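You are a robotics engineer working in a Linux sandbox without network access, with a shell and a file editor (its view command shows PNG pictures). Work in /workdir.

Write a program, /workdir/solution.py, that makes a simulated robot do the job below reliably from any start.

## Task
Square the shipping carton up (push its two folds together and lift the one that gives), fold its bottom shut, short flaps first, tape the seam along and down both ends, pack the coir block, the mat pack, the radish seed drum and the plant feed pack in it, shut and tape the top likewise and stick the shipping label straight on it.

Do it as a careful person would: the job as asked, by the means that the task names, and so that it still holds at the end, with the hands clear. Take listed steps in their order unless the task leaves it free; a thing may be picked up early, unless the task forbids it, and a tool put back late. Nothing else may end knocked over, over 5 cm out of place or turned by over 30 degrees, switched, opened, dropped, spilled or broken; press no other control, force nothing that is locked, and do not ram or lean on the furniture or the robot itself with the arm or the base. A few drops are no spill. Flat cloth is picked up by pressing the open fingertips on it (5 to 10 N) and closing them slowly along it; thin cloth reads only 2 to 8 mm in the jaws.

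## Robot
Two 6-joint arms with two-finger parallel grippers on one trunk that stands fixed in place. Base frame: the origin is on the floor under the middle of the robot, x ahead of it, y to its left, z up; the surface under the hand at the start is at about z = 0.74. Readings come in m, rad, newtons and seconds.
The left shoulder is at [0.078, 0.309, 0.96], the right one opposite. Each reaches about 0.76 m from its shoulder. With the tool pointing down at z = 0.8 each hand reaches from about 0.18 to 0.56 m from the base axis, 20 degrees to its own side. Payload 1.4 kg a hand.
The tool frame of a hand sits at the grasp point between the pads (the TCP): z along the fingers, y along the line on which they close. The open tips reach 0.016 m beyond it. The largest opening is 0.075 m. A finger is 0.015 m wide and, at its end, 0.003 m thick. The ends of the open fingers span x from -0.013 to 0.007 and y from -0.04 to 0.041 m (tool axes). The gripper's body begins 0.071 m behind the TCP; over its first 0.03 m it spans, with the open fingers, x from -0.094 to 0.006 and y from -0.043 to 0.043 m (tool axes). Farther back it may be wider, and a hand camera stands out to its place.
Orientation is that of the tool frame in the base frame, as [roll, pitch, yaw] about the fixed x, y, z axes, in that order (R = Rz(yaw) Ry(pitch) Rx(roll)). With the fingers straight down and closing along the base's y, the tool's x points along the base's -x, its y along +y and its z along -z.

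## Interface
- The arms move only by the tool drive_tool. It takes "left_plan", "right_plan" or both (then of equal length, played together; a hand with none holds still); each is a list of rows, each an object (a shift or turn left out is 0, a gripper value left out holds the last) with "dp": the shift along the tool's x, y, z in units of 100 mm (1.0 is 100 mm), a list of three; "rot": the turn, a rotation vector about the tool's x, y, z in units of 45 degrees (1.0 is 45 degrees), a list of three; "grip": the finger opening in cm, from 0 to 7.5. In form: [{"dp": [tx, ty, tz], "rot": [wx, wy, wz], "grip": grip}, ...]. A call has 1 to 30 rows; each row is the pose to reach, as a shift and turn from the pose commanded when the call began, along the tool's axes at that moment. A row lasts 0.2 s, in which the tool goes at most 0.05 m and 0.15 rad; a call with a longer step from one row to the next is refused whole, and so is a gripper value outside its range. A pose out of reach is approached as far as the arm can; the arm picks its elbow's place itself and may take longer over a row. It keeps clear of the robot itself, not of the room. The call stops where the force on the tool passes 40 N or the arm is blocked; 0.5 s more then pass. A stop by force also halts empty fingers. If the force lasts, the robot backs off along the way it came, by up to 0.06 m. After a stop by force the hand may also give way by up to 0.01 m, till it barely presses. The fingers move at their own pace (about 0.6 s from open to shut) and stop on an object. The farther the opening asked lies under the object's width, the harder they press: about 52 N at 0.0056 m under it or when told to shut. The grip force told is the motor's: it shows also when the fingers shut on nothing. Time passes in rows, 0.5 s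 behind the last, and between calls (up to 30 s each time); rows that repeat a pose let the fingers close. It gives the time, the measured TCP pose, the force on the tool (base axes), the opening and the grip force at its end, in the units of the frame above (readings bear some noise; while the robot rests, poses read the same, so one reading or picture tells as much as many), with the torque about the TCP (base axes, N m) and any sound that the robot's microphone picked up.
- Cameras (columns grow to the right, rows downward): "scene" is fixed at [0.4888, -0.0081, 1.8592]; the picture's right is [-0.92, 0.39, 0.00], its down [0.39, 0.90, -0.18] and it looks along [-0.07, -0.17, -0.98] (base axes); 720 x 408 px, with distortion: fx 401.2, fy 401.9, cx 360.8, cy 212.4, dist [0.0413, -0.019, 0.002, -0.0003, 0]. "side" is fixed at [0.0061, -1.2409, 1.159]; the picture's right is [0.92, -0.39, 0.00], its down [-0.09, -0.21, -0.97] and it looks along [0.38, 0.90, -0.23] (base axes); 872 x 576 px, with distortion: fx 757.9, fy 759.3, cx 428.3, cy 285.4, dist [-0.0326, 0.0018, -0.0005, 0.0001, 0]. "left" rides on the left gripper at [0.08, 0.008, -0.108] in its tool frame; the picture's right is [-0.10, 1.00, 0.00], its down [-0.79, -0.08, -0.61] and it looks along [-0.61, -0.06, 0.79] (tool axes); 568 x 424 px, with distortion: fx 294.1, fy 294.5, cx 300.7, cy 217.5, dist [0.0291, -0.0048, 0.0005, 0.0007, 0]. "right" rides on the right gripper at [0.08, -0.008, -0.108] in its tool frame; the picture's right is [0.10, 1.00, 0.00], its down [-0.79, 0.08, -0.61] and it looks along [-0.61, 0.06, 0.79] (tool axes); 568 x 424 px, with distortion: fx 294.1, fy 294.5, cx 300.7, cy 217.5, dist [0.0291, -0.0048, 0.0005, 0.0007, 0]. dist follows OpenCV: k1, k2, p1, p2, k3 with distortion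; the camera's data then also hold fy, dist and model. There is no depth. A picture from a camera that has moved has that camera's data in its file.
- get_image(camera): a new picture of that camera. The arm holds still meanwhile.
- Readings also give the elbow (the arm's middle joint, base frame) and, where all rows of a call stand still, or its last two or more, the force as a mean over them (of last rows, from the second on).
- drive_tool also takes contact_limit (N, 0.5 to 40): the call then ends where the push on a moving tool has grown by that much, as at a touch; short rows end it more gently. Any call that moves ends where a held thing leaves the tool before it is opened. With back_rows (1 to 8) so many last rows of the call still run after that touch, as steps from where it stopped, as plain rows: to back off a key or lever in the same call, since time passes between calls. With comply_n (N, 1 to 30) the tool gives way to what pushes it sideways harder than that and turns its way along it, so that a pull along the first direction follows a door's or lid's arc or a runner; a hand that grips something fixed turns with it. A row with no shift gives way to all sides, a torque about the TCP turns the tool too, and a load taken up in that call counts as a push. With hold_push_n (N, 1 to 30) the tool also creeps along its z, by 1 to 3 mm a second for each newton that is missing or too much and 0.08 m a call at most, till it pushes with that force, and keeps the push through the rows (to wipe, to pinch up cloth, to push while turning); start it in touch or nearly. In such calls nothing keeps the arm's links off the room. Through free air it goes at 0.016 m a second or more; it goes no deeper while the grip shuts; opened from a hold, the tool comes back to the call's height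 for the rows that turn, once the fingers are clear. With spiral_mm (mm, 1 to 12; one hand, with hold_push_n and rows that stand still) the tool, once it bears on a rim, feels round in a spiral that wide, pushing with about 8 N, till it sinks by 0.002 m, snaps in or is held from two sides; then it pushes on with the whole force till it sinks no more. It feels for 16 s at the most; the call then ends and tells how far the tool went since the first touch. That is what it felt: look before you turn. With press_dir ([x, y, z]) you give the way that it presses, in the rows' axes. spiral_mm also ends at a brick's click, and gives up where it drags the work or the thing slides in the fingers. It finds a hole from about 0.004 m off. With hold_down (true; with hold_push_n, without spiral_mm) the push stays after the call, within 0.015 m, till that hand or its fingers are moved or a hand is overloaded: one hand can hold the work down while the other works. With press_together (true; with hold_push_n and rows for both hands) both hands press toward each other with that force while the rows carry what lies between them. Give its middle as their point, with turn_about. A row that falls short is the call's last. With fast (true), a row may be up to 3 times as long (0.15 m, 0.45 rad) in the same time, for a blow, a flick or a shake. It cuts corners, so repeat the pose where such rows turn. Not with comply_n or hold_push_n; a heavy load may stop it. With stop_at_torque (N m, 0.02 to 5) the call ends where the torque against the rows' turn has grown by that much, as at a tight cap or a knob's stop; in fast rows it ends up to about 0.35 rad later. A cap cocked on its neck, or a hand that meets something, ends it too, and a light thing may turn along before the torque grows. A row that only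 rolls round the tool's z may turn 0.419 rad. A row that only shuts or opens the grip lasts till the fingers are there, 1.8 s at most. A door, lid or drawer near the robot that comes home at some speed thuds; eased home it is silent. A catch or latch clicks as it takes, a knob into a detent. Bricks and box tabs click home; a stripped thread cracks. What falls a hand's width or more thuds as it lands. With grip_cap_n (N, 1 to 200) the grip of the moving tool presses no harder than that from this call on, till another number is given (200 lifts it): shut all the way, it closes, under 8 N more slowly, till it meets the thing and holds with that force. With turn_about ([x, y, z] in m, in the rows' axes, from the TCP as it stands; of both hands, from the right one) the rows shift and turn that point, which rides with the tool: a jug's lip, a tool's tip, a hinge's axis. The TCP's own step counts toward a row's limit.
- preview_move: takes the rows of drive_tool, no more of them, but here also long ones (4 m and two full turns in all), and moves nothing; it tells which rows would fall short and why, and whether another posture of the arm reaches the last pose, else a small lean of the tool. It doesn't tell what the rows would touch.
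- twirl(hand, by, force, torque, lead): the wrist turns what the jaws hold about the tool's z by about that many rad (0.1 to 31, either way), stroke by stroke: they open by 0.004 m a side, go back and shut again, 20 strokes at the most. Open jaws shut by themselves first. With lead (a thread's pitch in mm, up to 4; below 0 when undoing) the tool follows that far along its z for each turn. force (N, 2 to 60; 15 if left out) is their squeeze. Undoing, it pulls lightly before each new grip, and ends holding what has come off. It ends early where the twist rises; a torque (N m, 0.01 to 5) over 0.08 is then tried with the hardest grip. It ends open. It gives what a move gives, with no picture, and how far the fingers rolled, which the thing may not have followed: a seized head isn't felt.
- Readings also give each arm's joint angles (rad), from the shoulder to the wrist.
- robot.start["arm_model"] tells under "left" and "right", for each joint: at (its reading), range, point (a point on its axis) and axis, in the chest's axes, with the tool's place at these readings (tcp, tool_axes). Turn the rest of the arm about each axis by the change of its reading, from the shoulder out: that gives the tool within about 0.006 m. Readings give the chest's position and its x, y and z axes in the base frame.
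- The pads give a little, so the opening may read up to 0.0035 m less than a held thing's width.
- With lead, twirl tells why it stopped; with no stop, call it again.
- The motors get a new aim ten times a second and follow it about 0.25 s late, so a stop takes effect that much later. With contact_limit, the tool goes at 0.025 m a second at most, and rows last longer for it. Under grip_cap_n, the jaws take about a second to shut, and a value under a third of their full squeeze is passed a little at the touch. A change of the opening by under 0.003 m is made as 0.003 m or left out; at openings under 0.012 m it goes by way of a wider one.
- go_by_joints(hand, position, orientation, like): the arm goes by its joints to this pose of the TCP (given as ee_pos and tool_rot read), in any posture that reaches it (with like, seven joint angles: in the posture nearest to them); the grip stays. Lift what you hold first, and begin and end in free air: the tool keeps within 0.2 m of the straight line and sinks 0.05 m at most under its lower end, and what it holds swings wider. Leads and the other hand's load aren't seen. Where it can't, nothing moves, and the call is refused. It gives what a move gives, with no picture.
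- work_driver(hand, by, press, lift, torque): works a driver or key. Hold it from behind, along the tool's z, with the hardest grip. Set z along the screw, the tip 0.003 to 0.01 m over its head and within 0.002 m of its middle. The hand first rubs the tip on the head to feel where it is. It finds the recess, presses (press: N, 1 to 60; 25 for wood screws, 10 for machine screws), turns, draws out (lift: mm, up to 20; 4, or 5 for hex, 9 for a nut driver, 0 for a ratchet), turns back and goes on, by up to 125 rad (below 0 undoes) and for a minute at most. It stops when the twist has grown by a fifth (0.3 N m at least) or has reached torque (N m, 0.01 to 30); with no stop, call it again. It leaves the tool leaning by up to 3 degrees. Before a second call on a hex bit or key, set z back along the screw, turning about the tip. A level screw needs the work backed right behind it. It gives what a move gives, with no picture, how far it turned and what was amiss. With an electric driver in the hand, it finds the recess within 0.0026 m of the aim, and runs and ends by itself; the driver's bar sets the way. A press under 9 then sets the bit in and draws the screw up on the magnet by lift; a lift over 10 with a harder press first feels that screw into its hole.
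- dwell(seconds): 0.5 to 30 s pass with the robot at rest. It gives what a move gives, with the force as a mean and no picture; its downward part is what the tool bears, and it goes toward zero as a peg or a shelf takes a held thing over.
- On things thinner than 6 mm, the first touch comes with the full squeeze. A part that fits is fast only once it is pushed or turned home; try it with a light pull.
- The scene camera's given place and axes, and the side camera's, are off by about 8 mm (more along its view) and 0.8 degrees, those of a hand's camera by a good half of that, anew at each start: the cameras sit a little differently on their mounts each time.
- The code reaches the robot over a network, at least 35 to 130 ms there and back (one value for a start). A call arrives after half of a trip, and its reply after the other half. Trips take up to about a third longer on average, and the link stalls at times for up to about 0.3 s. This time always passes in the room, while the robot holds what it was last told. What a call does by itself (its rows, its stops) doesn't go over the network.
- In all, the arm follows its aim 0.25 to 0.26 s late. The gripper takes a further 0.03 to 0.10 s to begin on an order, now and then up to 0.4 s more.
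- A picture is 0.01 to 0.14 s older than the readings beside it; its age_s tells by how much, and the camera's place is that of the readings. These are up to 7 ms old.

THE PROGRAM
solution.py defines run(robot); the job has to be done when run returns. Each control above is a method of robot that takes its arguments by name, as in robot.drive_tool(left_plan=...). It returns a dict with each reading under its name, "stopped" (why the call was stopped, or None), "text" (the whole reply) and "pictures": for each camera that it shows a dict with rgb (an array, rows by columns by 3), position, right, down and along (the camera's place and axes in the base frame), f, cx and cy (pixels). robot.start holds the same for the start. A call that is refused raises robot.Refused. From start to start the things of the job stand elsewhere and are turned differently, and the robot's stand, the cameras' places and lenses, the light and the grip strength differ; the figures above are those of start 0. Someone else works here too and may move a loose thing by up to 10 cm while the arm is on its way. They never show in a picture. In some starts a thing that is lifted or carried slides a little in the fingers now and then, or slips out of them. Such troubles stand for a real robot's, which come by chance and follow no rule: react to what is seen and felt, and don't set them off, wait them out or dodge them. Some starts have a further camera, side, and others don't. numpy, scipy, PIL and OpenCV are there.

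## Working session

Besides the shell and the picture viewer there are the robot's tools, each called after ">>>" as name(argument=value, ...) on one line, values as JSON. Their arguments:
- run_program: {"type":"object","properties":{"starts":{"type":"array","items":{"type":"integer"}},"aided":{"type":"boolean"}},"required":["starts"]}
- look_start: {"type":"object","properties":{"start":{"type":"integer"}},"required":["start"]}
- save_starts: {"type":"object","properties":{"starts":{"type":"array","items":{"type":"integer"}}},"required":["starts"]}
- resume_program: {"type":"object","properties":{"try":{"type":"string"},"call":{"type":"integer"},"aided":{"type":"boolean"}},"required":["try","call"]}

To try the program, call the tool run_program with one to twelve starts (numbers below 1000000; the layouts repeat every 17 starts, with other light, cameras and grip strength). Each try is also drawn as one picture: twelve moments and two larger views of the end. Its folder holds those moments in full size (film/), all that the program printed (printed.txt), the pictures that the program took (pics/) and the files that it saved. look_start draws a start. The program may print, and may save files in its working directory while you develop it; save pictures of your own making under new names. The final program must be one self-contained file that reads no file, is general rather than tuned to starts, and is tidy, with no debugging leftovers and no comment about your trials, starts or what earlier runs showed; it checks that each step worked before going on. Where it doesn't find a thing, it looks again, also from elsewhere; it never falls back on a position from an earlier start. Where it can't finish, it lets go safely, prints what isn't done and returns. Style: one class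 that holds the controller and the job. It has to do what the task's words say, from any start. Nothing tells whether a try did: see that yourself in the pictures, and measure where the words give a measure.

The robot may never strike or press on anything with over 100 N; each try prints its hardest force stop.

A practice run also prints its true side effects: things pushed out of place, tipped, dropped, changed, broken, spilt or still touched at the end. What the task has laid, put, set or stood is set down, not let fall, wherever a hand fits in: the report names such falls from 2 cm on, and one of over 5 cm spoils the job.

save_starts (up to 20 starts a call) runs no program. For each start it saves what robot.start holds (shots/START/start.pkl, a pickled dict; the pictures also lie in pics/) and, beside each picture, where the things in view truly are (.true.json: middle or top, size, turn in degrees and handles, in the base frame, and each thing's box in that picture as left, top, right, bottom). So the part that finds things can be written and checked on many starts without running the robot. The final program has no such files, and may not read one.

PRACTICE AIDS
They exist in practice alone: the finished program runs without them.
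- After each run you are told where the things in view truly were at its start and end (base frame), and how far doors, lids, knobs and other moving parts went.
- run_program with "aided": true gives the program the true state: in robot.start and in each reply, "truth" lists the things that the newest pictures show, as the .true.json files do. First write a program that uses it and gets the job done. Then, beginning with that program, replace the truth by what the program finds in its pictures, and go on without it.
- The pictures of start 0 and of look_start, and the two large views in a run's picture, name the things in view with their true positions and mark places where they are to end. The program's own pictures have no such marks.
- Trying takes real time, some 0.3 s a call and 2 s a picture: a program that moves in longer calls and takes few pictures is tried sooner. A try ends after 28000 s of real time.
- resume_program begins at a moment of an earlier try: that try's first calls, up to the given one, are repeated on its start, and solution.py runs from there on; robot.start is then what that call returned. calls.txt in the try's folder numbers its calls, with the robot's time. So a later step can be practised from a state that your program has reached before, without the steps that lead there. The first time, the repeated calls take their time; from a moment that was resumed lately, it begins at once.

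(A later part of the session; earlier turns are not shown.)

```bash
cd /workdir && cat > a.py <<'E'
from off import *
for yaw,c in ((-20,(.43,0)),(-45,(.45,.03))):
  L=rot(Z,yaw); print(yaw,c,'psi',list(range(-180,180,20)))
  for h in (.053,.09,.127,.18,.23):
    o=''
    for psi in range(-180,180,20):
        sl=np.array(sorted(range(-45,46,5),key=abs)); R=L@rot(Y,psi)@rot(X,-90)@rot(Y,sl); p=vec(*c,.744+h)-.083*L[:,1]-R@TIP
        q,room=inverse(p,R,'right'); k=np.argmax(room>.08)
        o+=' %3d/%4d'%(sl[k],q[k,5]/DEG) if room[k]>.08 else '     .   '
    print(h,o)
E
python3 a.py
```

```text
-20 (0.43, 0) psi [-180, -160, -140, -120, -100, -80, -60, -40, -20, 0, 20, 40, 60, 80, 100, 120, 140, 160]
0.053      .        .        .        .        .        .        .        .        .        .        .     40/ -56  20/ -44  15/ -28  10/  -6  10/  12  10/  33  15/  49
0.09      .        .        .        .        .        .        .        .        .        .        .     30/ -58  15/ -42  10/ -23  10/  -6  10/  12  10/  33  10/  59
0.127      .        .        .        .        .        .        .        .        .        .     45/ -70  20/ -58  10/ -39  10/ -23   5/   1   5/  21   5/  42  10/  59
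0.18   10/  90 -25/ 103     .        .        .        .        .        .        .        .     20/ -73   5/ -53   5/ -35   5/ -17   0/  10   0/  29   5/  42   5/  65
0.23    0/  90   0/ 110     .        .        .        .        .        .     -5/-113 -10/ -90   0/ -70   0/ -50   0/ -30   0/ -10   0/  10   0/  29   0/  49   0/  70
-45 (0.45, 0.03) psi [-180, -160, -140, -120, -100, -80, -60, -40, -20, 0, 20, 40, 60, 80, 100, 120, 140, 160]
0.053      .        .        .        .        .        .        .        .        .        .     40/ -57  30/ -41  25/ -26  20/ -11  20/   5  20/  22  25/  37  30/  57
0.09      .        .        .        .        .        .        .        .        .        .     35/ -60  25/ -44  20/ -27  15/ -11  15/   6  15/  24  20/  41  25/  61
0.127      .        .        .        .        .        .        .        .        .        .     30/ -63  20/ -46  15/ -29  10/ -10  10/   7  10/  26  15/  44  25/  61
0.18   40/  90 -30/ 113     .        .        .        .        .        .        .        .     15/ -68  10/ -49   5/ -30   5/ -10   5/   8   5/  28   5/  48  15/  66
0.23    5/  90 -10/ 109     .        .        .        .        .        .    -10/-110  15/ -90   0/ -70   0/ -50   0/ -30   0/ -10   0/   9   0/  29   0/  49   0/  70
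```

```bash
cd /workdir && python3 - <<'E'
s=open('src/60_carton.py').read()
i=s.index('    def turn_over'); j=s.index('    # ------------------------------------------------------------ folding')
s=s[:i]+'''    def tumble(self):
        """Squeezes the carton between its long walls and gives it a quarter turn: two fingertips drive, the left hand is the pivot."""
        carton = self.things["carton"]
        frame = rot(Z, WORK_YAW + wrap(heading(carton.R[:, 2]) - 90 - WORK_YAW, 180))
        across, turns = frame[:, 1], vec(0, 0, 20, 45, 70, 90, 90)
        points = np.vstack([corners(plate) for plate in carton_plates(carton).values()])
        lows = (rot(across, turns) @ carton.R @ points.T)[:, 2].min(1) - vec(0, 0.02, 0.02, 0.02, 0.02, 0.02, -0.002)
        middles = vec(*carton.p[:2], self.table_z) - lows[:, None] * Z
        reach = (WIDTH / 2 + CARD + TIP_RADIUS) * across
        start, first, last = (a[:, None] for a in grid(range(50, 81, 5), *[range(0, 31, 5)] * 2))
        slant = first + (last - first) * np.linspace(0, 1, len(turns)) ** 3
        R = frame @ rot(Y, start + turns) @ rot(X, -90) @ rot(Y, slant)
        drive = self.rate("right", middles - reach - R @ TIP, R, 0.06, ((slant / 15) ** 2).mean(1), ignore=("carton", "arm"))[0]
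        R = frame @ leaning(*(a[:, None] + 0 * turns for a in grid(range(-90, -40, 10), range(40, 90, 10), range(0, 360, 30))))
        normal = -across @ R[:, 0]
        effort = (4 * normal[:, 1]) ** 2 + (3 * normal[:, 0] - 0.6) ** 2
        pivot = self.rate("left", middles + reach - R @ TIP, R, 0.0, effort, ignore=("carton", "arm"))[0]
        log('turn', start[drive.index], first[drive.index], last[drive.index], normal[pivot.index])

        def ways(steps, force=0.0, off=0.0):
            return {hand: [Way(way.p + off * SIDE[hand] * across, way.R, grip, -force * SIDE[hand] * across) for way in plan.ways[steps]]
                    for hand, plan, grip in (("left", pivot, 0.0), ("right", drive, 0.06))}

        self.travel(**{hand: way[0] for hand, way in ways(slice(1), off=0.025).items()})
        self.settle(*SIDE)
        self.move(0.04, **ways(slice(1), 10))
        self.pic('side')
        self.move(0.08, **ways(slice(1, 4), 10)); self.pic('side')
        self.move(0.08, **ways(slice(4, None), 10)); self.pic('side')
        self.move(0.04, **ways(slice(-1, None)))
        self.move(0.06, **ways(slice(-1, None), off=0.025))
        self.things["carton"] = changed(carton, p=middles[-1] + 0.002 * Z, R=rot(across, 90) @ carton.R)

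'''+s[j:]
open('src/60_carton.py','w').write(s)
s=open('dev.py').read()
s=s.replace('''        L += [(P['front'].centre + vec(0, -.045, .0765), T[k]['top']) for k in ('inside',) if k in T] + [(P['front'].centre + .03 * X, f['centre'] + .03 * rot(Z, f['yaw'])[:, 0])] * (len(L) < 4)
''','''        L += [(P['front'].centre + vec(0, -.045, .0765), T[k]['top']) for k in ('inside',) if k in T]
        if len(L) < 4: L += [(P['front'].centre + .3 * X, f['centre'] + .3 * (rot(Z, f['yaw'])[:, 0] if abs(old.R[2, 0]) < .5 else old.R[:, 0])), (P['front'].centre + .02 * Y, f['centre'] + .02 * old.R[:, 1])]
''')
open('dev.py','w').write(s)
E
cat > j4.py <<'E'
def job(s):
    s.steps(('o1',lambda:(s.tumble(),s.find_carton())),('o2',lambda:(s.tumble(),s.find_carton())))
E
./mk 5 st.py j4.py; cat /tmp/dry/log.txt
```

```text
dry ok 5 17 40.7 real 1 cpu 1
   rate right #114 cost 0.6 gap 0.056 room 0.23
   rate left #98 cost 0.6 gap 0.025 room 0.29
turn [60] [10] [10] [0.37, -0.083, 0.925]
 221 4s L 462,115,872 e3,-4,-5 r1 F0,0,1 g0
      box b:0,89,0,0 t:0,0,0,0 w2 [0.406, 0.003, 0.746] y-92 t0
 223 12s R 384,-106,863 e-10,3,-9 r2 F-1,0,0 g60
 224 13s L 455,123,882 e-4,4,5 r1 F0,0,1 g0 R 403,-112,881 e9,-3,9 r2 F-1,0,0 g60
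 225 15s L 436,72,889 e-16,-23,13 r4 F0,0,1 g0 R 400,-63,884 e-1,23,13 r5 F-1,0,0 g60
 227 18s L 438,72,955 e-14,-23,21 r4 F0,0,1 g0 R 402,-72,934 e1,13,6 r3 F-1,0,0 g60
 229 21s L 432,73,851 e-20,-22,-6 r6 F0,0,1 g0 R 410,-73,853 e9,12,2 r3 F-1,0,0 g60
 231 22s L 447,92,848 e-5,-3,-9 r2 F0,0,1 g0 R 403,-87,848 e3,-2,-3 r1 F-1,0,0 g60
 232 23s L 459,123,848 e0,4,-9 r1 F0,0,1 g0 R 389,-112,857 e-5,-3,5 r1 F-1,0,0 g60
== o1 232
   rate right #76 cost 2.4 gap 0.025 room 0.20
   rate left #74 cost 2.7 gap 0.026 room 0.64
turn [55] [15] [30] [0.597, -0.274, 0.754]
 233 25s L 453,116,845 e-6,-1,-16 r2 F0,0,1 g0
 234 29s R 388,-110,845 e-5,-1,-10 r1 F-1,0,0 g60
 235 30s L 463,118,879 e5,1,17 r2 F0,0,1 g0 R 399,-108,864 e5,1,10 r1 F-1,0,0 g60
 236 32s L 432,64,882 e-19,-29,20 r7 F0,0,1 g0 R 398,-60,867 e-2,25,12 r6 F-1,0,0 g60
 238 35s L 430,65,884 e-22,-28,1 r8 F0,0,1 g0 R 404,-69,888 e2,16,12 r5 F-1,0,0 g60
 240 38s L 425,65,805 e-26,-27,1 r8 F0,0,1 g0 R 408,-65,802 e3,20,5 r6 F-1,0,0 g60
 242 39s L 444,90,792 e-8,-3,-11 r2 F0,0,1 g0 R 401,-84,788 e-3,1,-9 r2 F-1,0,0 g60
 243 41s L 457,119,799 e-1,2,-4 r1 F0,0,1 g0 R 397,-114,789 e0,-5,-8 r1 F-1,0,0 g60
== o2 243
real 1 cpu 1
```

>>> resume_program(try="runs/043_start5", call=220, aided=true)

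```text
start 5: the program ran to its end; ended at 481 s after 27 calls; force stops 0; side effects: none; picture: runs/044_start5/film.png
truly, at the start (base frame, m): shipping carton middle [0.406, 0.003, 0.746], turned -92.0 degrees; coir block middle [0.597, 0.152, 0.76], turned 82.0 degrees; shipping carton inside top [0.361, 0.005, 0.822], turned -92.0 degrees; mat pack middle [0.628, 0.032, 0.758], turned -19.0 degrees; radish seed drum middle [0.606, -0.323, 0.766], turned 131.0 degrees; plant feed pack middle [0.614, -0.239, 0.765], turned -28.0 degrees; shipping label middle [0.417, 0.313, 0.819], turned -92.0 degrees; green tape gun middle [0.447, -0.461, 0.773], turned 2.0 degrees; shipping carton left bottom flap middle [0.322, 0.037, 0.752], turned to 0.0 degrees (shut 90.0, open 0.0); shipping carton front bottom flap middle [0.317, 0.007, 0.746], turned to 0.0 degrees (shut 90.0, open 0.0); shipping carton left wall middle [0.407, 0.033, 0.752], turned to 2.0 degrees (shut 90.0, open 0.0); label feeder middle [0.443, 0.312, 0.781], turned -92.0 degrees; shipping carton left top flap middle [0.492, 0.03, 0.752], turned to 0.0 degrees (shut 90.0, open 0.0); shipping carton back bottom flap middle [0.311, -0.143, 0.755], turned to 0.0 degrees (shut 90.0, open 0.0); shipping carton front top flap middle [0.494, 0.0, 0.746], turned to 0.0 degrees (shut 90.0, open 0.0); shipping carton back wall middle [0.4, -0.147, 0.755], turned to 178.0 degrees (shut 90.0, open 0.0)
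truly, at the end (base frame, m): shipping carton middle [0.399, -0.065, 0.796], turned 167.0 degrees; coir block middle [0.597, 0.152, 0.76], turned 82.0 degrees; shipping carton inside top [0.416, 0.01, 0.752], turned 167.0 degrees; mat pack middle [0.628, 0.032, 0.758], turned -19.0 degrees; radish seed drum middle [0.606, -0.323, 0.766], turned 131.0 degrees; plant feed pack middle [0.614, -0.239, 0.765], turned -28.0 degrees; shipping label middle [0.417, 0.313, 0.819], turned -92.0 degrees; shipping carton back wall middle [0.432, 0.085, 0.796], turned to 90.7 degrees (shut 90.0, open 0.0); shipping carton back top flap middle [0.432, 0.085, 0.885], turned to 0.6 degrees (shut 90.0, open 0.0); shipping carton front bottom flap middle [0.407, -0.028, 0.746], turned to 90.2 degrees (shut 90.0, open 0.0); shipping carton back bottom flap middle [0.423, 0.048, 0.746], turned to 90.2 degrees (shut 90.0, open 0.0); shipping carton front top flap middle [0.399, -0.065, 0.885], turned to 0.5 degrees (shut 90.0, open 0.0); shipping carton left bottom flap middle [0.482, -0.006, 0.75], turned to 89.9 degrees (shut 90.0, open 0.0); shipping carton right bottom flap middle [0.349, 0.026, 0.75], turned to 89.9 degrees (shut 90.0, open 0.0); shipping carton left wall middle [0.52, -0.014, 0.796], turned to 89.3 degrees (shut 90.0, open 0.0); shipping carton right wall middle [0.311, 0.035, 0.796], turned to 89.3 degrees (shut 90.0, open 0.0)
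truly, parts that move: shipping carton left bottom flap turns from 90 (shut) to 0 (open) degrees: 0 at the start, 0 to 90 on the way, 89.9 at the end; shipping carton front bottom flap turns from 90 (shut) to 0 (open) degrees: 0 at the start, 0 to 90.4 on the way, 90.2 at the end; shipping carton left wall turns from 90 (shut) to 0 (open) degrees: 2 at the start, 2 to 89.3 on the way, 89.3 at the end; shipping carton left top flap turns from 90 (shut) to 0 (open) degrees: 0 at the start, 0 to 0 on the way, -0 at the end; shipping carton back bottom flap turns from 90 (shut) to 0 (open) degrees: 0 at the start, 0 to 90.2 on the way, 90.2 at the end; shipping carton front top flap turns from 90 (shut) to 0 (open) degrees: 0 at the start, 0 to 0.5 on the way, 0.5 at the end; shipping carton back wall turns from 90 (shut) to 0 (open) degrees: 178 at the start, 90.7 to 178 on the way, 90.7 at the end; shipping carton right bottom flap turns from 90 (shut) to 0 (open) degrees: 90.1 at the start, 89.9 to 90.2 on the way, 89.9 at the end
```

```bash
cd /workdir && CROP=230,120,700,500 ./L
```

```text
turn [60] [10] [10] [0.37, -0.083, 0.925]
 221 441s L 457,117,875 e-2,-2,-2 r1 F-7,-1,2 g0
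 223 449s R 389,-109,865 e-4,1,-6 r2 F3,-2,4 g60
 224 450s L 461,120,877 e2,1,0 r0 F-8,-5,2 g0 R 395,-108,874 e1,1,3 r1 F-1,2,-4 g60
 225 452s L 449,94,874 e-3,-2,-3 r1 F9,13,-4 g0 R 398,-84,874 e-3,1,2 r2 F-9,-15,6 g60
      box b:89,89,90,90 t:0,0,0,0 w89 [0.412, -0.07, 0.87] y-16 t90
 227 456s L 449,94,930 e-2,-1,-4 r1 F2,8,-5 g0 R 397,-84,924 e-3,1,-5 r1 F-10,-8,0 g60
      box b:89,89,90,90 t:0,0,0,0 w89 [0.406, -0.069, 0.916] y-19 t93
 229 459s L 450,93,858 e-2,-2,1 r1 F2,11,3 g0 R 398,-85,857 e-2,0,6 r2 F-9,-12,6 g60
      box b:89,89,90,90 t:0,0,0,0 w89 [0.4, -0.066, 0.852] y75 t89
 231 460s L 452,96,856 e0,1,-1 r1 F2,4,3 g0 R 398,-87,855 e-3,-2,3 r2 F-4,-3,5 g60
      box b:89,89,90,90 t:0,0,0,0 w89 [0.4, -0.067, 0.852] y75 t89
 232 461s L 460,120,857 e1,0,0 r0 F-9,-4,3 g0 R 391,-110,850 e-3,0,-2 r1 F4,4,-6 g60
   carton [0.419, 0.007, 0.853] yaw 76.5 up [-1.0, 0.0, 0.015] moved [-0.009, 0.002, -0.001] fit 11 0.0006
== o1 234
turn [50] [15] [30] [0.597, -0.274, 0.754]
 235 464s L 442,118,857 e-4,-2,-4 r1 F8,2,-2 g0
 236 468s R 386,-107,854 e-2,1,0 r1 F3,0,-4 g60
 237 469s L 446,121,860 e0,1,-1 r0 F-1,-1,-5 g0 R 392,-109,856 e3,-1,3 r1 F-2,-1,-4 g60
 238 471s L 437,94,858 e-3,-1,-3 r1 F11,11,-2 g0 R 392,-83,855 e-3,1,2 r1 F-8,-15,6 g60
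      box b:89,89,90,90 t:0,0,0,0 w89 [0.407, -0.068, 0.852] y76 t89
 240 474s L 437,96,875 e-3,0,-7 r1 F5,10,2 g0 R 395,-82,876 e-1,2,0 r1 F-10,-8,1 g60
      box b:89,89,90,90 t:0,0,0,0 w89 [0.404, -0.067, 0.867] y170 t94
      box b:89,89,90,90 t:0,0,0,0 w89 [0.403, -0.067, 0.866] y170 t94
 242 477s L 435,97,797 e-4,1,-5 r2 F2,10,3 g0 R 405,-84,807 e6,0,11 r3 F-11,-8,4 g60
      box b:89,89,90,90 t:0,0,0,0 w89 [0.403, -0.065, 0.796] y168 t90
      box b:89,89,90,90 t:0,0,0,0 w89 [0.402, -0.065, 0.796] y168 t90
 244 479s L 438,99,795 e-2,3,-8 r2 F-2,2,3 g0 R 399,-85,802 e1,-1,5 r1 F-6,0,4 g60
      box b:89,89,90,90 t:0,0,0,0 w89 [0.399, -0.065, 0.796] y167 t90
 245 480s L 445,122,799 e-1,2,-3 r1 F-7,-2,3 g0 R 391,-108,796 e-2,0,0 r0 F-8,4,3 g60
   carton [0.415, 0.01, 0.796] yaw 166.9 up [0.001, 1.0, -0.0] moved [-0.004, 0.003, 0.0] fit 12 0.0007
== o2 247
real 50 cpu 2
```

View /workdir/v/a.png

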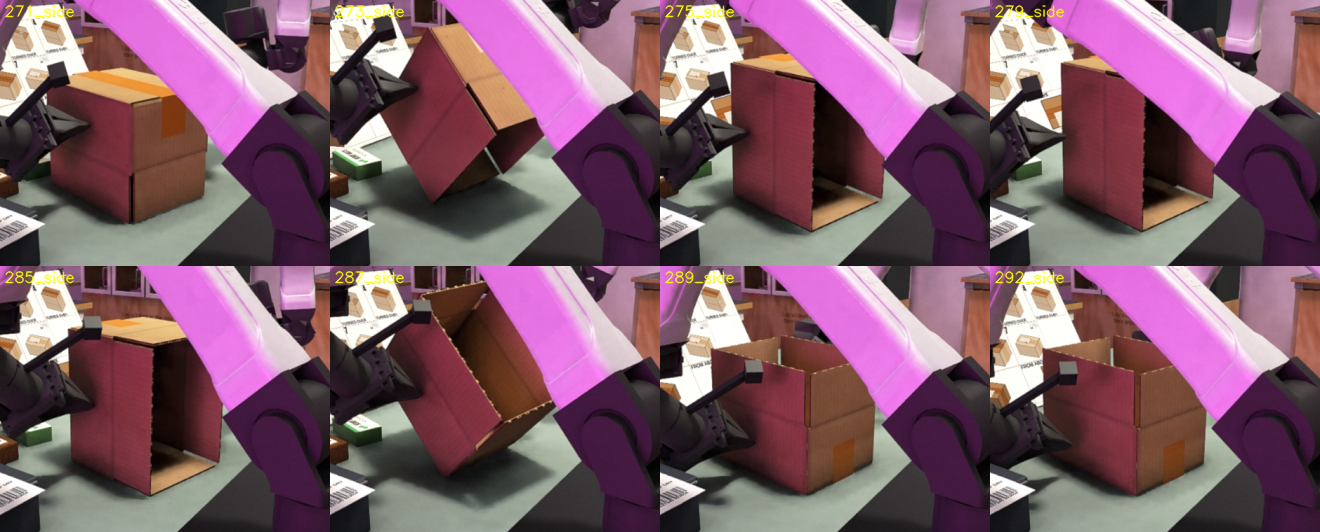

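```bash
cd /workdir && ./rs 044 o2 && cat > a.py <<'E'
from off import *
ims=[]
for n in range(17):
    s=shot(n); v=s.first_views[2]; T=truth(n); z=T['shipping carton']['foot_top_z'][0]
    x,y=np.meshgrid(np.linspace(.95,.1,213),np.linspace(.65,-.75,350),indexing='ij')
    im=sample(v.rgb,project(v,np.stack([x,y,0*x+z],-1))).copy(); px=lambda p:(int((.65-p[1])*250),int((.95-p[0])*250))
    for c in ((.06,.3),(.06,-.3)): cv2.circle(im,px(c),int(.49*250),(0,0,255),1)
    cv2.circle(im,px((.43,0)),int(.17*250),(255,0,0),1)
    for g in GOODS:
        if g in T: cv2.circle(im,px(T[g]['centre']),3,(0,255,255),-1)
    ims.append(text(im,n))
mont(ims,5,350)
E
python3 a.py
```

```text
/workdir/runs/044_start5 call 247Traceback (most recent call last):
  File "/workdir/a.py", line 4, in <module>
    s=shot(n); v=s.first_views[2]; T=truth(n); z=T['shipping carton']['foot_top_z'][0]
                                                 ~^^^^^^^^^^^^^^^^^^^
KeyError: 'shipping carton'
```

View /workdir/v/a.png

```text
The path /workdir/v/a.png does not exist. Please provide a valid path.
```

```bash
cd /workdir && sed -i "s/z=T\['shipping carton'\]\['foot_top_z'\]\[0\]/z=min(t['foot_top_z'][0] for t in T.values() if 'foot_top_z' in t)/" a.py && python3 a.py
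```

```text
(no output)
```

View /workdir/v/a.png

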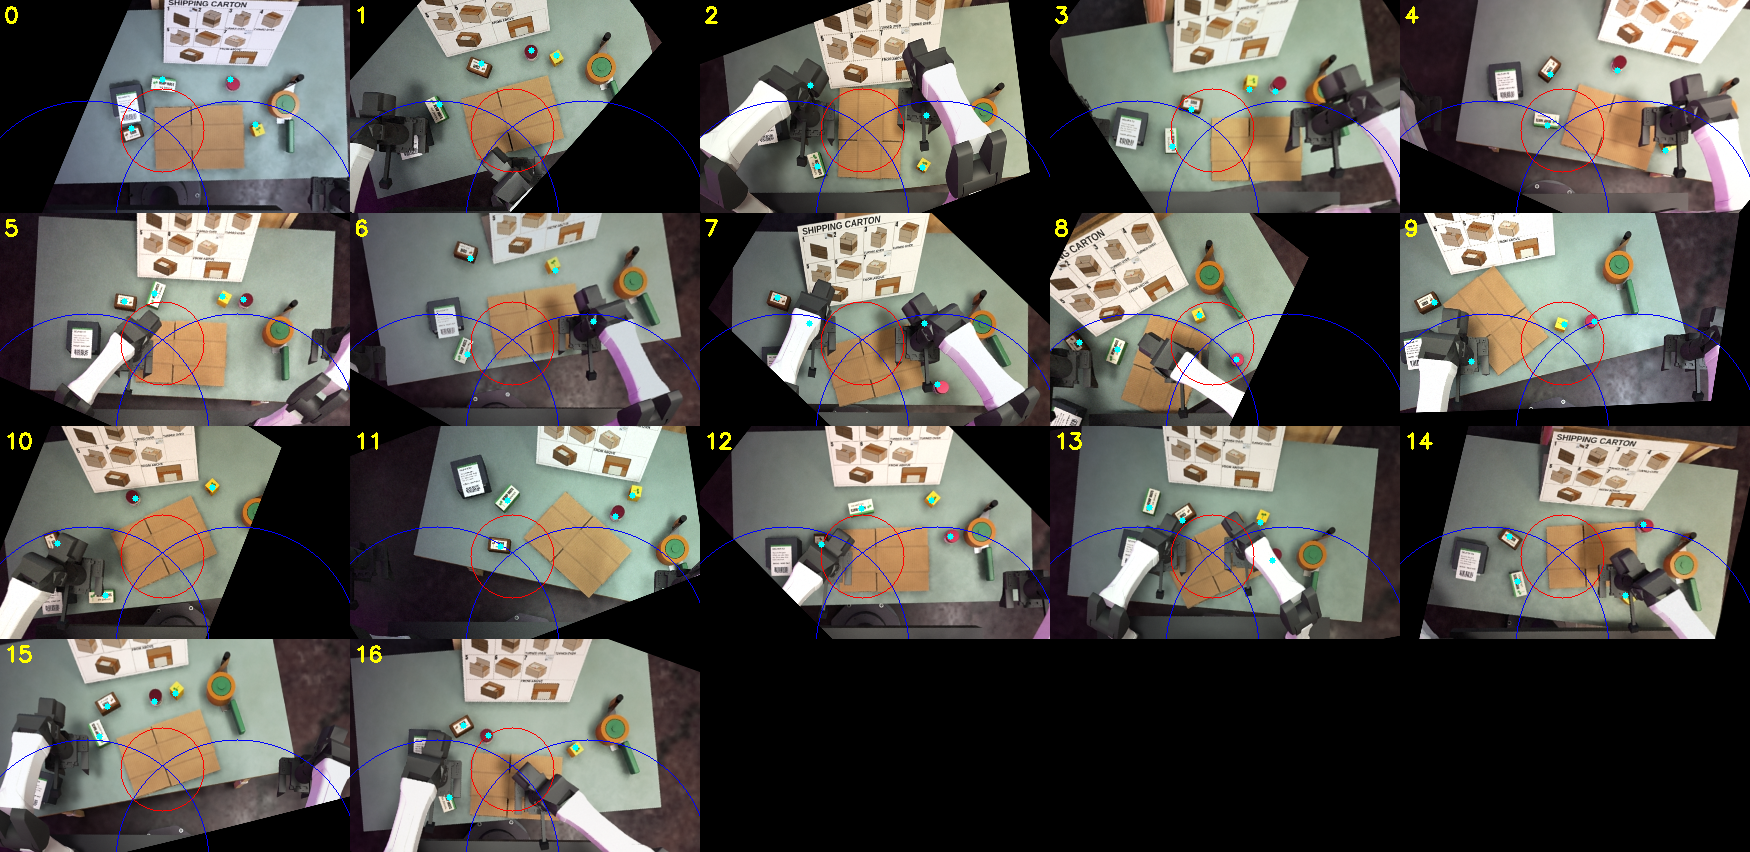

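```bash
cd /workdir && cat > a.py <<'E'
from off import *
s=Packer.__new__(Packer); vars(s).update(pickle.loads(zlib.decompress(open('runs/044_start5/mark_o2.pk','rb').read()))[2])
c=s.things['carton']; c.flaps={k:(90 if k[1]<0 else 0) for k in c.flaps}
for cx,byaw in ((.42,-15),(.40,0)):
  c.p[:2]=cx,0; c.R=rot(Z,byaw-s.lid().yaw)@c.R; lid=s.lid(); print(cx,byaw)
  for hand in SIDE:
    for al in (-.055,-.03,0,.03,.055):
      o=''
      for ac in (-.03,0,.03):
        yaw,t,sd=grid(range(-40,41,5),range(-40,41,5),range(-12,13,4))
        R=lid.R@rot(Z,yaw)@DOWN@rot(Y,-t)@rot(X,sd); p=lid.at(al,ac,0); p[2]=s.table_z+.007+.028+.005
        q,room=inverse(p,R,hand); room=np.minimum(room,inverse(p+.06*Z,R,hand)[1]); k=np.flatnonzero(room>.05); s.arms[hand].error*=0
        g=s.clearance(hand,s.balls(hand,q[k],.058),ignore=('arm',)); b=k[g.argmax()]
        o+='  %3d (y%3d t%3d s%3d)'%(g.max()*1000,yaw[b],t[b],sd[b])
      print(hand,al,o)
E
python3 a.py; python3 - <<'E'
import json,glob
T={t['name']:t for f in glob.glob('/workdir/shots/0/pics/*.true.json') for t in json.load(open(f))['things']}
for k in ('shipping carton inside','shipping label','label feeder','radish seed drum'): print({a:b for a,b in T[k].items() if a!='box'})
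E
```

```text
0.42 -15
left -0.055     3 (y 10 t  0 s 12)    3 (y-15 t  5 s  8)    1 (y-15 t  0 s -8)
left -0.03     2 (y 20 t  0 s 12)    3 (y -5 t 15 s  8)    1 (y  0 t 15 s-12)
left 0     1 (y  5 t 30 s 12)    1 (y 10 t 30 s 12)    0 (y -5 t 30 s-12)
left 0.03    -1 (y  0 t 15 s  8)    0 (y  0 t 15 s  0)    0 (y -5 t 15 s-12)
left 0.055     1 (y -5 t 40 s 12)    4 (y-25 t 40 s -8)    0 (y 10 t 40 s-12)
right -0.055     0 (y 40 t  5 s  4)    2 (y  5 t 15 s-12)    3 (y-10 t  0 s-12)
right -0.03     1 (y 10 t 25 s 12)    3 (y 10 t 15 s -4)    1 (y  0 t 15 s-12)
right 0     0 (y 10 t 30 s 12)    1 (y-10 t 30 s-12)    4 (y-35 t -5 s -8)
right 0.03     0 (y  5 t 15 s  8)    0 (y  0 t 15 s -4)   -1 (y  0 t 15 s -8)
right 0.055     0 (y  0 t 35 s 12)    4 (y 25 t 40 s  8)    1 (y  5 t 40 s-12)
0.4 0
left -0.055     3 (y 10 t  0 s 12)    3 (y-15 t  5 s  8)    1 (y-25 t 10 s-12)
left -0.03     2 (y 20 t  0 s 12)    3 (y -5 t 15 s  8)    1 (y  0 t 15 s-12)
left 0     2 (y 30 t -5 s 12)    1 (y 10 t 30 s 12)    0 (y -5 t 30 s-12)
left 0.03    -1 (y  0 t 15 s  8)    0 (y  0 t 15 s  0)    0 (y -5 t 15 s-12)
left 0.055     1 (y -5 t 40 s 12)    4 (y-25 t 40 s -8)    0 (y  0 t 35 s-12)
right -0.055     2 (y 25 t 10 s 12)    2 (y  5 t 15 s-12)    3 (y-10 t  0 s-12)
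right -0.03     1 (y  0 t 15 s 12)    3 (y 10 t 15 s -4)    1 (y  0 t 15 s-12)
right 0     1 (y  5 t 30 s 12)    1 (y 10 t 30 s 12)    1 (y-30 t -5 s-12)
right 0.03     0 (y  5 t 15 s  8)    0 (y  0 t 15 s -4)   -1 (y  0 t 15 s -8)
right 0.055     0 (y  0 t 35 s 12)    4 (y 25 t 40 s  8)    1 (y  5 t 40 s-12)
{'name': 'shipping carton inside', 'top': [0.373, -0.069, 0.818], 'size': [0.198, 0.138], 'yaw': -89.0}
{'name': 'shipping label', 'centre': [0.535, 0.134, 0.815], 'size': [0.076, 0.114, 0.0], 'yaw': -81.0, 'tilt': 0, 'foot_top_z': [0.814, 0.815]}
{'name': 'label feeder', 'centre': [0.561, 0.138, 0.777], 'size': [0.12, 0.118, 0.075], 'yaw': -81.0, 'tilt': 0, 'foot_top_z': [0.74, 0.815]}
{'name': 'radish seed drum', 'centre': [0.63, -0.273, 0.762], 'size': [0.05, 0.05, 0.044], 'yaw': -25.0, 'tilt': 0, 'foot_top_z': [0.74, 0.784]}
```

```bash
cd /workdir && cat > src/75_goods.py <<'E'

    # ------------------------------------------------------------ the goods

    def raised(self, hand, way, height):
        """The pose so much higher, with the fingers pointing outward as far as the arm needs to get there."""
        p = way.p + height * Z
        R = rot(unit(np.cross(p - arm_foot(hand), Z)), np.arange(0, 60, 3)) @ way.R
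        return way._replace(p=p, R=R[np.argmax(true_inverse(p, R, hand, self.arms[hand].error)[1] > 0.15)])

    def grasps(self, name, tilts, offset=0.0):
        """Poses that pinch one of the goods near its top, in its own axes, and the tilt of each."""
        size = GOODS[name]
        yaw, tilt = grid(range(0, 360, 15 if "drum" in name else 90 if size[0] == size[1] else 180), tilts)
        R = leaning(yaw, tilt, yaw)
        return rot(Z, yaw)[..., 0] * (tilt / 7000 - offset)[:, None] + (size[2] - 0.009) * Z - R @ TIP, R, tilt

    def pick(self, name, hand, way):
        good, arm, size = self.things[name], self.arms[hand], GOODS[name]
        self.travel(**{hand: self.raised(hand, way, 0.05)._replace(grip=0.075)})
        self.move(0.06, **{hand: way})
        self.settle(hand)
        self.set_grip(hand, 0, 12)
        if abs(self.gap(hand) - size[1]) > 0.008:
            raise Trouble(f"the {name} is not in the fingers")
        del self.things[name]
        balls = good.p + np.linspace(-0.5, 0.5, 3)[:, None] * (size[0] - size[1]) * good.R[:, 0] + size[2] / 2 * Z
        arm.held = np.c_[(balls - way.p) @ way.R, [0.6 * size[1]] * 3]
        self.move(0.08, **{hand: self.raised(hand, way, 0.06)})

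    def release(self, name, hand, good):
        self.set_grip(hand, GOODS[name][1] + 0.01)
        self.arms[hand].held = np.zeros((0, 4))
        self.things[name] = good

    def relocate(self, name, hands, spots, cost):
        """Sets one of the goods down at one of the spots; cost tells how bad each is for a hand."""
        good, plans = self.things[name], []
        local_p, local_R, tilt = self.grasps(name, range(0, 66, 5))
        for hand in hands:
            try:
                picks = self.rate(hand, (good.p + local_p @ good.R.T)[:, None], (good.R @ local_R)[:, None], 0.075,
                                  (tilt / 40) ** 2, ("table",), (name, "arm"), ample=0.015)[:1]
            except Trouble:
                continue
            for pick in picks:
                way = pick.ways[0]
                k, turn = grid(range(len(spots)), range(-60, 61, 20))
                turns = rot(Z, heading(spots[k] - arm_foot(hand)) - heading(-way.R[:, 0]) + turn)
                p = spots[k] + turns @ (way.p - good.p)
                put = self.rate(hand, p[:, None], (turns @ way.R)[:, None], 0.075, cost(hand)[k] + (turn / 90) ** 2,
                                ("table",), (name, "arm"), ample=0.02)[0]
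                plans.append((pick.cost + put.cost, hand, way, put.ways[0], changed(good, p=spots[k[put.index]], R=turns[put.index] @ good.R)))
        if not plans:
            raise Trouble(f"the {name} is out of reach")
        _, hand, way, put, good = min(plans, key=lambda plan: plan[0])
        self.stow(OTHER[hand])
        self.pick(name, hand, way)
        self.travel(**{hand: self.raised(hand, put, 0.05)})
        self.move(0.05, **{hand: put._replace(push=-Z)})
        self.release(name, hand, good)
        self.move(**{hand: self.raised(hand, put, 0.05)})

    def free_spots(self, name):
        x, y = grid(np.arange(0.2, 0.8, 0.025), np.arange(-0.7, 0.71, 0.025))
        spots = np.c_[x, y, 0 * x + self.table_z]
        gap = np.min([box_distance(spots + 0.02 * Z, box) for other, thing in self.things.items() if other != name
                      for box in solid(thing)], 0)
        return spots[(gap > GOODS[name][0] / 2 + 0.035) & (x > 0.27)]

    def slot_pose(self, hand, name, slot):
        """How the hand gets lowest over a place in the carton, whose opening is hardly larger than it."""
        lid, size = self.lid(), GOODS[name]
        oblong = size[0] > size[1]
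        yaw, skew, tilt, sway, offset, fall = grid((90, 270) if oblong else range(0, 360, 90), (0,) if oblong else range(-40, 41, 20),
                                                   range(-15, 16, 5), range(-12, 13, 4), (0.015, 0.028) if oblong else (0,), (0.006, 0.013, 0.02, 0.03))
        R = lid.R @ leaning(yaw + skew, tilt, yaw + skew) @ rot(X, sway)
        p = slot + (2 * CARD + fall + size[2] / 2)[:, None] * Z + apply(R, offset[:, None] * X + (0.009 - size[2] / 2) * Z - TIP)
        best = self.rate(hand, p[:, None] + vec(0, 0.02, 0.04, 0.065)[:, None] * Z, np.repeat(R[:, None], 4, 1), size[1] + 0.004,
                         (fall / 0.015) ** 2 + (sway / 20) ** 2 + (tilt / 20) ** 2 + (skew / 60) ** 2, ignore=(name, "arm"), ample=0.01, spare=0.12)[0]
        log('   slot', [a[best.index].item() for a in (yaw, skew, tilt, sway, offset, fall)])
        return changed(best, tilt=tilt[best.index], offset=offset[best.index])

    def pack(self, name, slot):
        good = self.things[name]
        hand = min(SIDE, key=lambda hand: norm(good.p - arm_foot(hand)))
        if norm((good.p - arm_foot(hand))[:2]) > 0.49:
            spots = self.free_spots(name)
            self.relocate(name, SIDE, spots, lambda hand: ((norm((spots - arm_foot(hand))[:, :2]) - 0.36) / 0.08) ** 2 + 3 * norm(spots - good.p))
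            self.find_goods()
            return self.pack(name, slot)
        put = self.slot_pose(hand, name, slot)
        p, R, tilt = self.grasps(name, range(-10, 16, 5), put.offset)
        pick = self.rate(hand, (good.p + p @ good.R.T)[:, None], (good.R @ R)[:, None], 0.075,
                         ((tilt - put.tilt) / 15) ** 2, ("table",), (name, "arm"), ample=0.015)[0]
        self.stow(OTHER[hand])
        self.pick(name, hand, pick.ways[0])
        entry = self.raised(hand, put.ways[0], HEIGHT + FLAP)
        self.travel(**{hand: entry})
        self.move(0.08, **{hand: put.ways[-1]})
        self.settle(hand)
        self.move(0.04, **{hand: put.ways[0]})
        self.pic(hand)
        self.release(name, hand, changed(good, p=slot + 2 * CARD * Z, R=rot(Z, heading(put.ways[0].R[:, 0]))))
        self.move(0.08, **{hand: [put.ways[-1], entry]})
E
python3 - <<'E'
s=open('src/30_control.py').read()
s=s.replace("extra=None, ample=0.03):","extra=None, ample=0.03, spare=0.3):").replace("1 - room / 0.3, 0","1 - room / spare, 0")
s=s.replace("""            self.travel(**{hand: Way(*true_forward(q, hand, self.arms[hand].error))})""","""            if np.abs(q - self.arms[hand].q).max() > 0.05:
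                self.travel(**{hand: Way(*true_forward(q, hand, self.arms[hand].error))})""")
open('src/30_control.py','w').write(s)
E
cat >> dev.py <<'E'
def _fg(s):
    if not s.robot.fake: s.pic('side', 'scene'); s.truth(*GOODS)
Dev.find_goods = _fg
def _rel(s, name, hand, good):
    a = s.robot.T[name]; Packer.release(s, name, hand, good); b = s.robot.T[name]; log('   released', name, a['centre'], a['tilt'], '->', b['centre'], b['tilt'], b['yaw'], 'want', good.p)
Dev.release = _rel
E
cat > j4.py <<'E'
def job(s):
    F=s.find_carton
    def pack(n,al,ac):
        def f():
            c=s.things['carton']; R=rot(Z,wrap(heading(c.R[:,0]),180)%180-90); p=c.p+R@vec(ac,al,0); p[2]=s.table_z
            s.pack(n,p); F()
        return n[:3],f
    s.steps(('t3',lambda:(s.carry_carton(1,vec(.40,0),-90),F())),pack('mat pack',.066,-.012),pack('coir block',-.066,-.015),pack('radish seed drum',0,.028),pack('plant feed pack',0,-.034),
      ('short2',lambda:(s.fold_flaps(136,15),F())),('t4',lambda:(s.carry_carton(1,WORK_SPOT,WORK_YAW),F())),('long2',lambda:(s.fold_flaps(92,10),F())))
E
./mk 5 st.py j4.py; grep -v 's [LR]' /tmp/dry/log.txt
```

```text
  File "/workdir/solution.py", line 1092, in relocate
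    self.pick(name, hand, way)
    ~~~~~~~~~^^^^^^^^^^^^^^^^^
  File "/workdir/solution.py", line 1059, in pick
    raise Trouble(f"the {name} is not in the fingers")
<run_path>.Trouble: the mat pack is not in the fingers
   rate right #23 cost 1.6 gap 0.077 room 0.41
   rate left #17 cost 0.6 gap 0.127 room 0.32
   rate right #2 cost 1.6 gap 0.080 room 0.37
   rate left #4 cost 1.1 gap 0.126 room 0.38
      box b:0,89,0,0 t:0,0,0,0 w2 [0.406, 0.003, 0.746] y-92 t0
== t3 254
   rate left #7 cost 11.7 gap -0.004 room 0.11
   rate left #822 cost 1.5 gap 0.032 room 0.55
   rate right #13 cost 42.1 gap -0.022 room 0.08
   rate right #1066 cost 23.1 gap -0.018 room 0.30
real 1 cpu 1
```

```bash
cd /workdir && cat >> dev.py <<'E'
def _pick(s, name, hand, way):
    s._w = GOODS[name][1]; log('   pick', name, hand, 'tilt %.0f' % (np.arccos(-way.R[2, 2].clip(-1, 1)) / DEG)); Packer.pick(s, name, hand, way)
Dev.pick = _pick
def _sg(s, hand, opening, force=200):
    Packer.set_grip(s, hand, opening, force)
    if s.robot.fake and opening == 0 and force < 100: s.reading[hand + '_finger_gap'] = s.robot.r.st[hand + '_finger_gap'] = s._w
Dev.set_grip = _sg
E
sed -i 's/local = link_balls(hand, arm.grip if grip is None else grip)/local = link_balls(hand, self.gap(hand) if grip is None else grip)/' src/30_control.py
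./mk 5 st.py j4.py; grep -v 's [LR]' /tmp/dry/log.txt
```

```text
  File "/workdir/solution.py", line 1123, in pack
    self.relocate(name, SIDE, spots, lambda hand: ((norm((spots - arm_foot(hand))[:, :2]) - 0.36) / 0.08) ** 2 + 3 * norm(spots - good.p))
    ~~~~~~~~~~~~~^^^^^^^^^^^^^^^^^^^^^^^^^^^^^^^^^^^^^^^^^^^^^^^^^^^^^^^^^^^^^^^^^^^^^^^^^^^^^^^^^^^^^^^^^^^^^^^^^^^^^^^^^^^^^^^^^^^^^^^^^
  File "/workdir/solution.py", line 1089, in relocate
    raise Trouble(f"the {name} is out of reach")
<run_path>.Trouble: the coir block is out of reach
   rate right #23 cost 1.6 gap 0.077 room 0.41
   rate left #17 cost 0.6 gap 0.127 room 0.32
   rate right #2 cost 1.6 gap 0.080 room 0.37
   rate left #4 cost 1.1 gap 0.126 room 0.38
      box b:0,89,0,0 t:0,0,0,0 w2 [0.406, 0.003, 0.746] y-92 t0
== t3 254
   rate left #7 cost 11.7 gap -0.004 room 0.11
   rate left #822 cost 1.5 gap 0.032 room 0.55
   rate right #13 cost 42.1 gap -0.022 room 0.08
   rate right #1066 cost 23.1 gap -0.018 room 0.30
   pick mat pack left tilt 35
   released mat pack [0.628, 0.032, 0.758] 0 -> [0.628, 0.032, 0.758] 0 -19.0 want [0.375, 0.475, 0.744]
   rate left #228 cost 3.1 gap 0.004 room 0.46
   slot [90, 0, 5, -12, 0.028, 0.006]
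   rate left #3 cost 0.0 gap 0.035 room 1.00
   pick mat pack left tilt 5
   released mat pack [0.628, 0.032, 0.758] 0 -> [0.628, 0.032, 0.758] 0 -19.0 want [0.388, 0.066, 0.751]
== mat 275
real 1 cpu 2
```

```bash
cd /workdir && cat >> off.py <<'E'
def scene(n):
    """a Dev controller for a layout, filled from truth, arms stowed"""
    s=shot(n); s.__class__=Dev; T={k.replace('shipping carton ',''):t for k,t in truth(n).items()}
    for m in (n+17,n+34):
        if os.path.exists(f'shots/{m}'): T={k.replace('shipping carton ',''):t for k,t in truth(m).items()}|T
    s.robot=Record(T=T,fake=True); s.truth(); s.table_z=min(t['foot_top_z'][0] for t in T.values() if 'foot_top_z' in t)
    if 'shipping carton' in T: s.things['carton']=s.true_flat()
    for h in SIDE: s.arms[h].q=vec(-75*DEG,-.35,2,.9,np.pi/2,0)
    return s
E
cat > a.py <<'E'
from off import *
for n in range(17):
    s=scene(n); o=''
    for name in GOODS:
        if name not in s.things: o+='      missing           |'; continue
        g=s.things[name]; size=GOODS[name]; best=(99,0,0,0,0,'-',0)
        yaw,tilt,skew,sway=grid(range(0,360,30 if 'drum' in name else 90 if size[0]==size[1] else 180),range(-20,71,5),(0,-15,15,-30,30),(0,-8,8,-16,16))
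        R=leaning(yaw+skew,tilt,yaw+skew); R=np.array([spin(w*DEG*rot(Z,y)[:,0]) for w,y in zip(sway,yaw+skew)])@R
        p=g.p+(size[2]-.012)*Z-g.R@R@TIP
        for h in SIDE:
            try: r=Packer.rate(s,h,p[:,None],(g.R@R)[:,None],.075,(tilt/40)**2+(skew/15)**2+(sway/8)**2,('table',),(name,'arm'),ample=.015,spare=.15)[0]
            except Trouble: continue
            k=r.index; best=min(best,(r.cost,tilt[k],skew[k],sway[k],r.gap*1000,h[0],norm((g.p-arm_foot(h))[:2])))
        o+='%3d t%3d k%3d s%3d g%3d %s%.2f|'%best
    print('%2d'%n,o)
E
python3 a.py; ls shots
```

```text
 0   4 t 55 k 15 s  8 g 10 l0.41|  2 t 50 k-15 s  0 g 18 r0.64|  0 t 25 k  0 s  0 g 56 r0.57|  0 t  0 k  0 s  0 g 18 r0.40|
 1   9 t 45 k-30 s-16 g 19 l0.66|  1 t  0 k-15 s  0 g 11 l0.47|  5 t 60 k 15 s -8 g 10 r0.72|  1 t 50 k  0 s  0 g 32 r0.68|
 2   0 t-20 k  0 s  0 g 35 l0.56|  0 t -5 k  0 s  0 g 25 l0.25|  0 t  0 k  0 s  0 g 65 r0.43|  0 t  0 k  0 s  0 g 53 r0.23|
 3   0 t  0 k  0 s  0 g 61 l0.50|  0 t  0 k  0 s  0 g 31 l0.34|  0 t -5 k  0 s  0 g 71 r0.53|  0 t-20 k  0 s  0 g 19 r0.55|
 4   1 t 40 k  0 s  0 g 51 l0.64|  0 t  0 k  0 s  0 g 58 l0.46|  0 t 30 k  0 s  0 g 67 r0.61|  0 t  0 k  0 s  0 g 72 r0.31|
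 5   1 t  0 k  0 s -8 g 38 l0.56|  0 t 35 k  0 s  0 g 23 l0.63|  0 t 20 k  0 s  0 g 27 r0.55|  0 t 25 k  0 s  0 g 12 r0.56|
 6  99 t  0 k  0 s  0 g  0 -0.00|  0 t  0 k  0 s  0 g 58 l0.35|  0 t  0 k  0 s  0 g 18 r0.46|  1 t 50 k  0 s  0 g 18 r0.67|
 7   0 t-15 k  0 s  0 g 28 l0.55|  0 t  0 k  0 s  0 g 41 l0.46|  0 t  0 k  0 s  0 g 17 r0.20|  0 t  0 k  0 s  0 g 24 r0.45|
 8   0 t  0 k  0 s  0 g 62 l0.44|  0 t  0 k  0 s  0 g 31 l0.35|  0 t  0 k  0 s  0 g 74 l0.50|  0 t 20 k  0 s  0 g 26 l0.54|
 9   2 t 25 k 15 s  8 g 30 l0.57|  0 t  0 k  0 s  0 g 39 l0.30|  0 t  0 k  0 s  0 g 52 r0.49|  0 t 15 k  0 s  0 g 39 r0.53|
10   0 t  0 k  0 s  0 g 62 l0.44|  0 t  0 k  0 s  0 g 38 l0.22|  0 t 35 k  0 s  0 g 52 l0.63|  2 t 45 k-15 s  0 g 16 r0.65|
11   0 t  0 k  0 s  0 g 56 l0.48|  1 t 45 k  0 s  0 g 35 l0.65|  0 t 15 k  0 s  0 g 49 r0.54|  1 t 40 k  0 s  0 g 33 r0.64|
12   0 t  0 k  0 s  0 g 20 l0.44|  2 t 45 k  0 s  8 g 28 l0.63|  0 t  0 k  0 s  0 g 50 r0.45|  0 t 35 k  0 s  0 g 59 r0.59|
13   0 t 20 k  0 s  0 g 47 l0.54|  0 t 20 k  0 s  0 g 49 l0.57|  0 t  0 k  0 s  0 g 24 r0.36|  0 t 10 k  0 s  0 g 40 r0.51|
14   0 t  0 k  0 s  0 g 19 l0.46|  0 t  0 k  0 s  0 g 51 l0.29|  0 t  0 k  0 s  0 g 18 r0.49|  0 t  0 k  0 s  0 g 23 r0.22|
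15   2 t 40 k  0 s  8 g 28 l0.62|  0 t  5 k  0 s  0 g 31 l0.50|  2 t 55 k  0 s  8 g 24 l0.70|  7 t 55 k  0 s-16 g  9 r0.71|
16   0 t 20 k  0 s  0 g 24 l0.55|  0 t  0 k  0 s  0 g 42 l0.26|  0 t-10 k  0 s  0 g 19 l0.54|  0 t  0 k  0 s  0 g 16 r0.46|
0
1
10
11
12
13
14
15
16
2
3
4
5
6
7
8
9
```

```bash
cd /workdir && python3 - <<'E'
s=open('src/75_goods.py').read()
i=s.index('    def grasps'); j=s.index('    def pick')
s=s[:i]+'''    def pinch(self, hand, name, offset=0.0, best_tilt=0, leeway=40):
        """The best pose to pinch one of the goods near its top; hold is the pose once the pads have squared it."""
        good, size = self.things[name], GOODS[name]
        yaw, tilt, skew, sway = grid(range(0, 360, 15 if "drum" in name else 90 if size[0] == size[1] else 180),
                                     range(-20, 71, 5), (0,) if "drum" in name else range(-30, 31, 10), range(-16, 17, 8))
        yaw = yaw + heading(good.R[:, 0])
        tip = good.p + rot(Z, yaw)[..., 0] * (tilt / 7000 - offset)[:, None] + (size[2] - 0.009 - np.abs(sway) / 3000)[:, None] * Z
        R = rot(Z, yaw + skew) @ rot(X, sway) @ leaning(0, tilt, 0)
        cost = ((tilt - best_tilt) ** 2 + (2.5 * skew) ** 2 + (5 * sway) ** 2) / leeway ** 2
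        best = self.rate(hand, (tip - R @ TIP)[:, None], R[:, None], 0.075, cost, ("table",), (name, "arm"), ample=0.015, spare=0.2)[0]
        k = best.index
        return changed(best, hand=hand, hold=by_tip(tip[k], leaning(yaw[k], tilt[k], yaw[k])))

'''+s[j:]
i=s.index('    def relocate'); j=s.index('    def free_spots')
s=s[:i]+'''    def relocate(self, name, spots, cost):
        """Sets one of the goods down at one of the spots; cost tells how bad each is for a hand."""
        good, pinch = self.things[name], cheapest(lambda hand: self.pinch(hand, name), SIDE)
        hand, hold = pinch.hand, pinch.hold
        k, turn = grid(range(len(spots)), range(-60, 61, 20))
        turns = rot(Z, heading(spots[k] - arm_foot(hand)) - heading(-hold.R[:, 0]) + turn)
        put = self.rate(hand, (spots[k] + turns @ (hold.p - good.p))[:, None], (turns @ hold.R)[:, None], 0.075,
                        cost(hand)[k] + (turn / 90) ** 2, ("table",), (name, "arm"), ample=0.02)[0]
        way = put.ways[0]
        self.stow(OTHER[hand])
        self.pick(name, hand, pinch.ways[0])
        self.travel(**{hand: self.raised(hand, way, 0.05)})
        self.move(0.05, **{hand: way._replace(push=-Z)})
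        self.release(name, hand, changed(good, p=spots[k[put.index]], R=turns[put.index] @ good.R))
        self.move(**{hand: self.raised(hand, way, 0.05)})

'''+s[j:]
s=s.replace("self.relocate(name, SIDE, spots,","self.relocate(name, spots,")
i=s.index('        p, R, tilt = self.grasps'); j=s.index('        self.stow(OTHER[hand])',i)
s=s[:i]+'''        pick = self.pinch(hand, name, put.offset, put.tilt, 12)
'''+s[j:]
open('src/75_goods.py','w').write(s)
s=open('src/10_shapes.py').read()
s+='''

def cheapest(plan, choices):
    """The cheapest of the plans that can be made for the choices."""
    plans, fault = [], None
    for choice in choices:
        try:
            plans.append(plan(choice))
        except Trouble as trouble:
            fault = trouble
    if not plans:
        raise fault
    return min(plans, key=lambda made: made.cost)
'''
open('src/10_shapes.py','w').write(s)
E
./mk 5 st.py j4.py; grep -v 's [LR]\|released' /tmp/dry/log.txt | sed -n '6,40p'
```

```text
dry ok 5 113 216.3 real 4 cpu 4
== t3 254
   rate left #427 cost 2.6 gap 0.030 room 0.34
   rate right #478 cost 15.4 gap -0.005 room 0.07
   rate left #822 cost 1.5 gap 0.032 room 0.46
   pick mat pack left tilt 40
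   rate left #228 cost 3.1 gap 0.004 room 0.46
   slot [90, 0, 5, -12, 0.028, 0.006]
   rate left #192 cost 0.0 gap 0.035 room 1.00
   pick mat pack left tilt 5
== mat 275
   rate left #121 cost 1.2 gap 0.039 room 0.16
   rate right #527 cost 25.4 gap -0.011 room 0.07
   rate left #878 cost 1.2 gap 0.052 room 0.71
   pick coir block left tilt 9
   rate left #165 cost 4.0 gap 0.003 room 0.43
   slot [90, 0, -5, 12, 0.028, 0.013]
   rate left #122 cost 0.0 gap 0.040 room 0.77
   pick coir block left tilt 5
== coi 296
   rate right #1377 cost 0.4 gap 0.016 room 0.31
   rate right #1347 cost 0.6 gap 0.027 room 0.93
   pick radish seed drum right tilt 25
   rate right #2628 cost 2.1 gap 0.005 room 0.45
   slot [180, 20, -5, 12, 0, 0.006]
   rate right #1442 cost 0.0 gap 0.028 room 0.50
   pick radish seed drum right tilt 5
== rad 318
   rate right #367 cost 0.6 gap 0.056 room 0.29
   rate right #1417 cost 0.6 gap 0.069 room 0.84
   pick plant feed pack right tilt 30
   rate right #1273 cost 0.9 gap 0.009 room 0.25
   slot [90, -20, 0, 0, 0, 0.013]
   rate right #157 cost 0.0 gap 0.070 room 0.63
   pick plant feed pack right tilt 0
== pla 339
```

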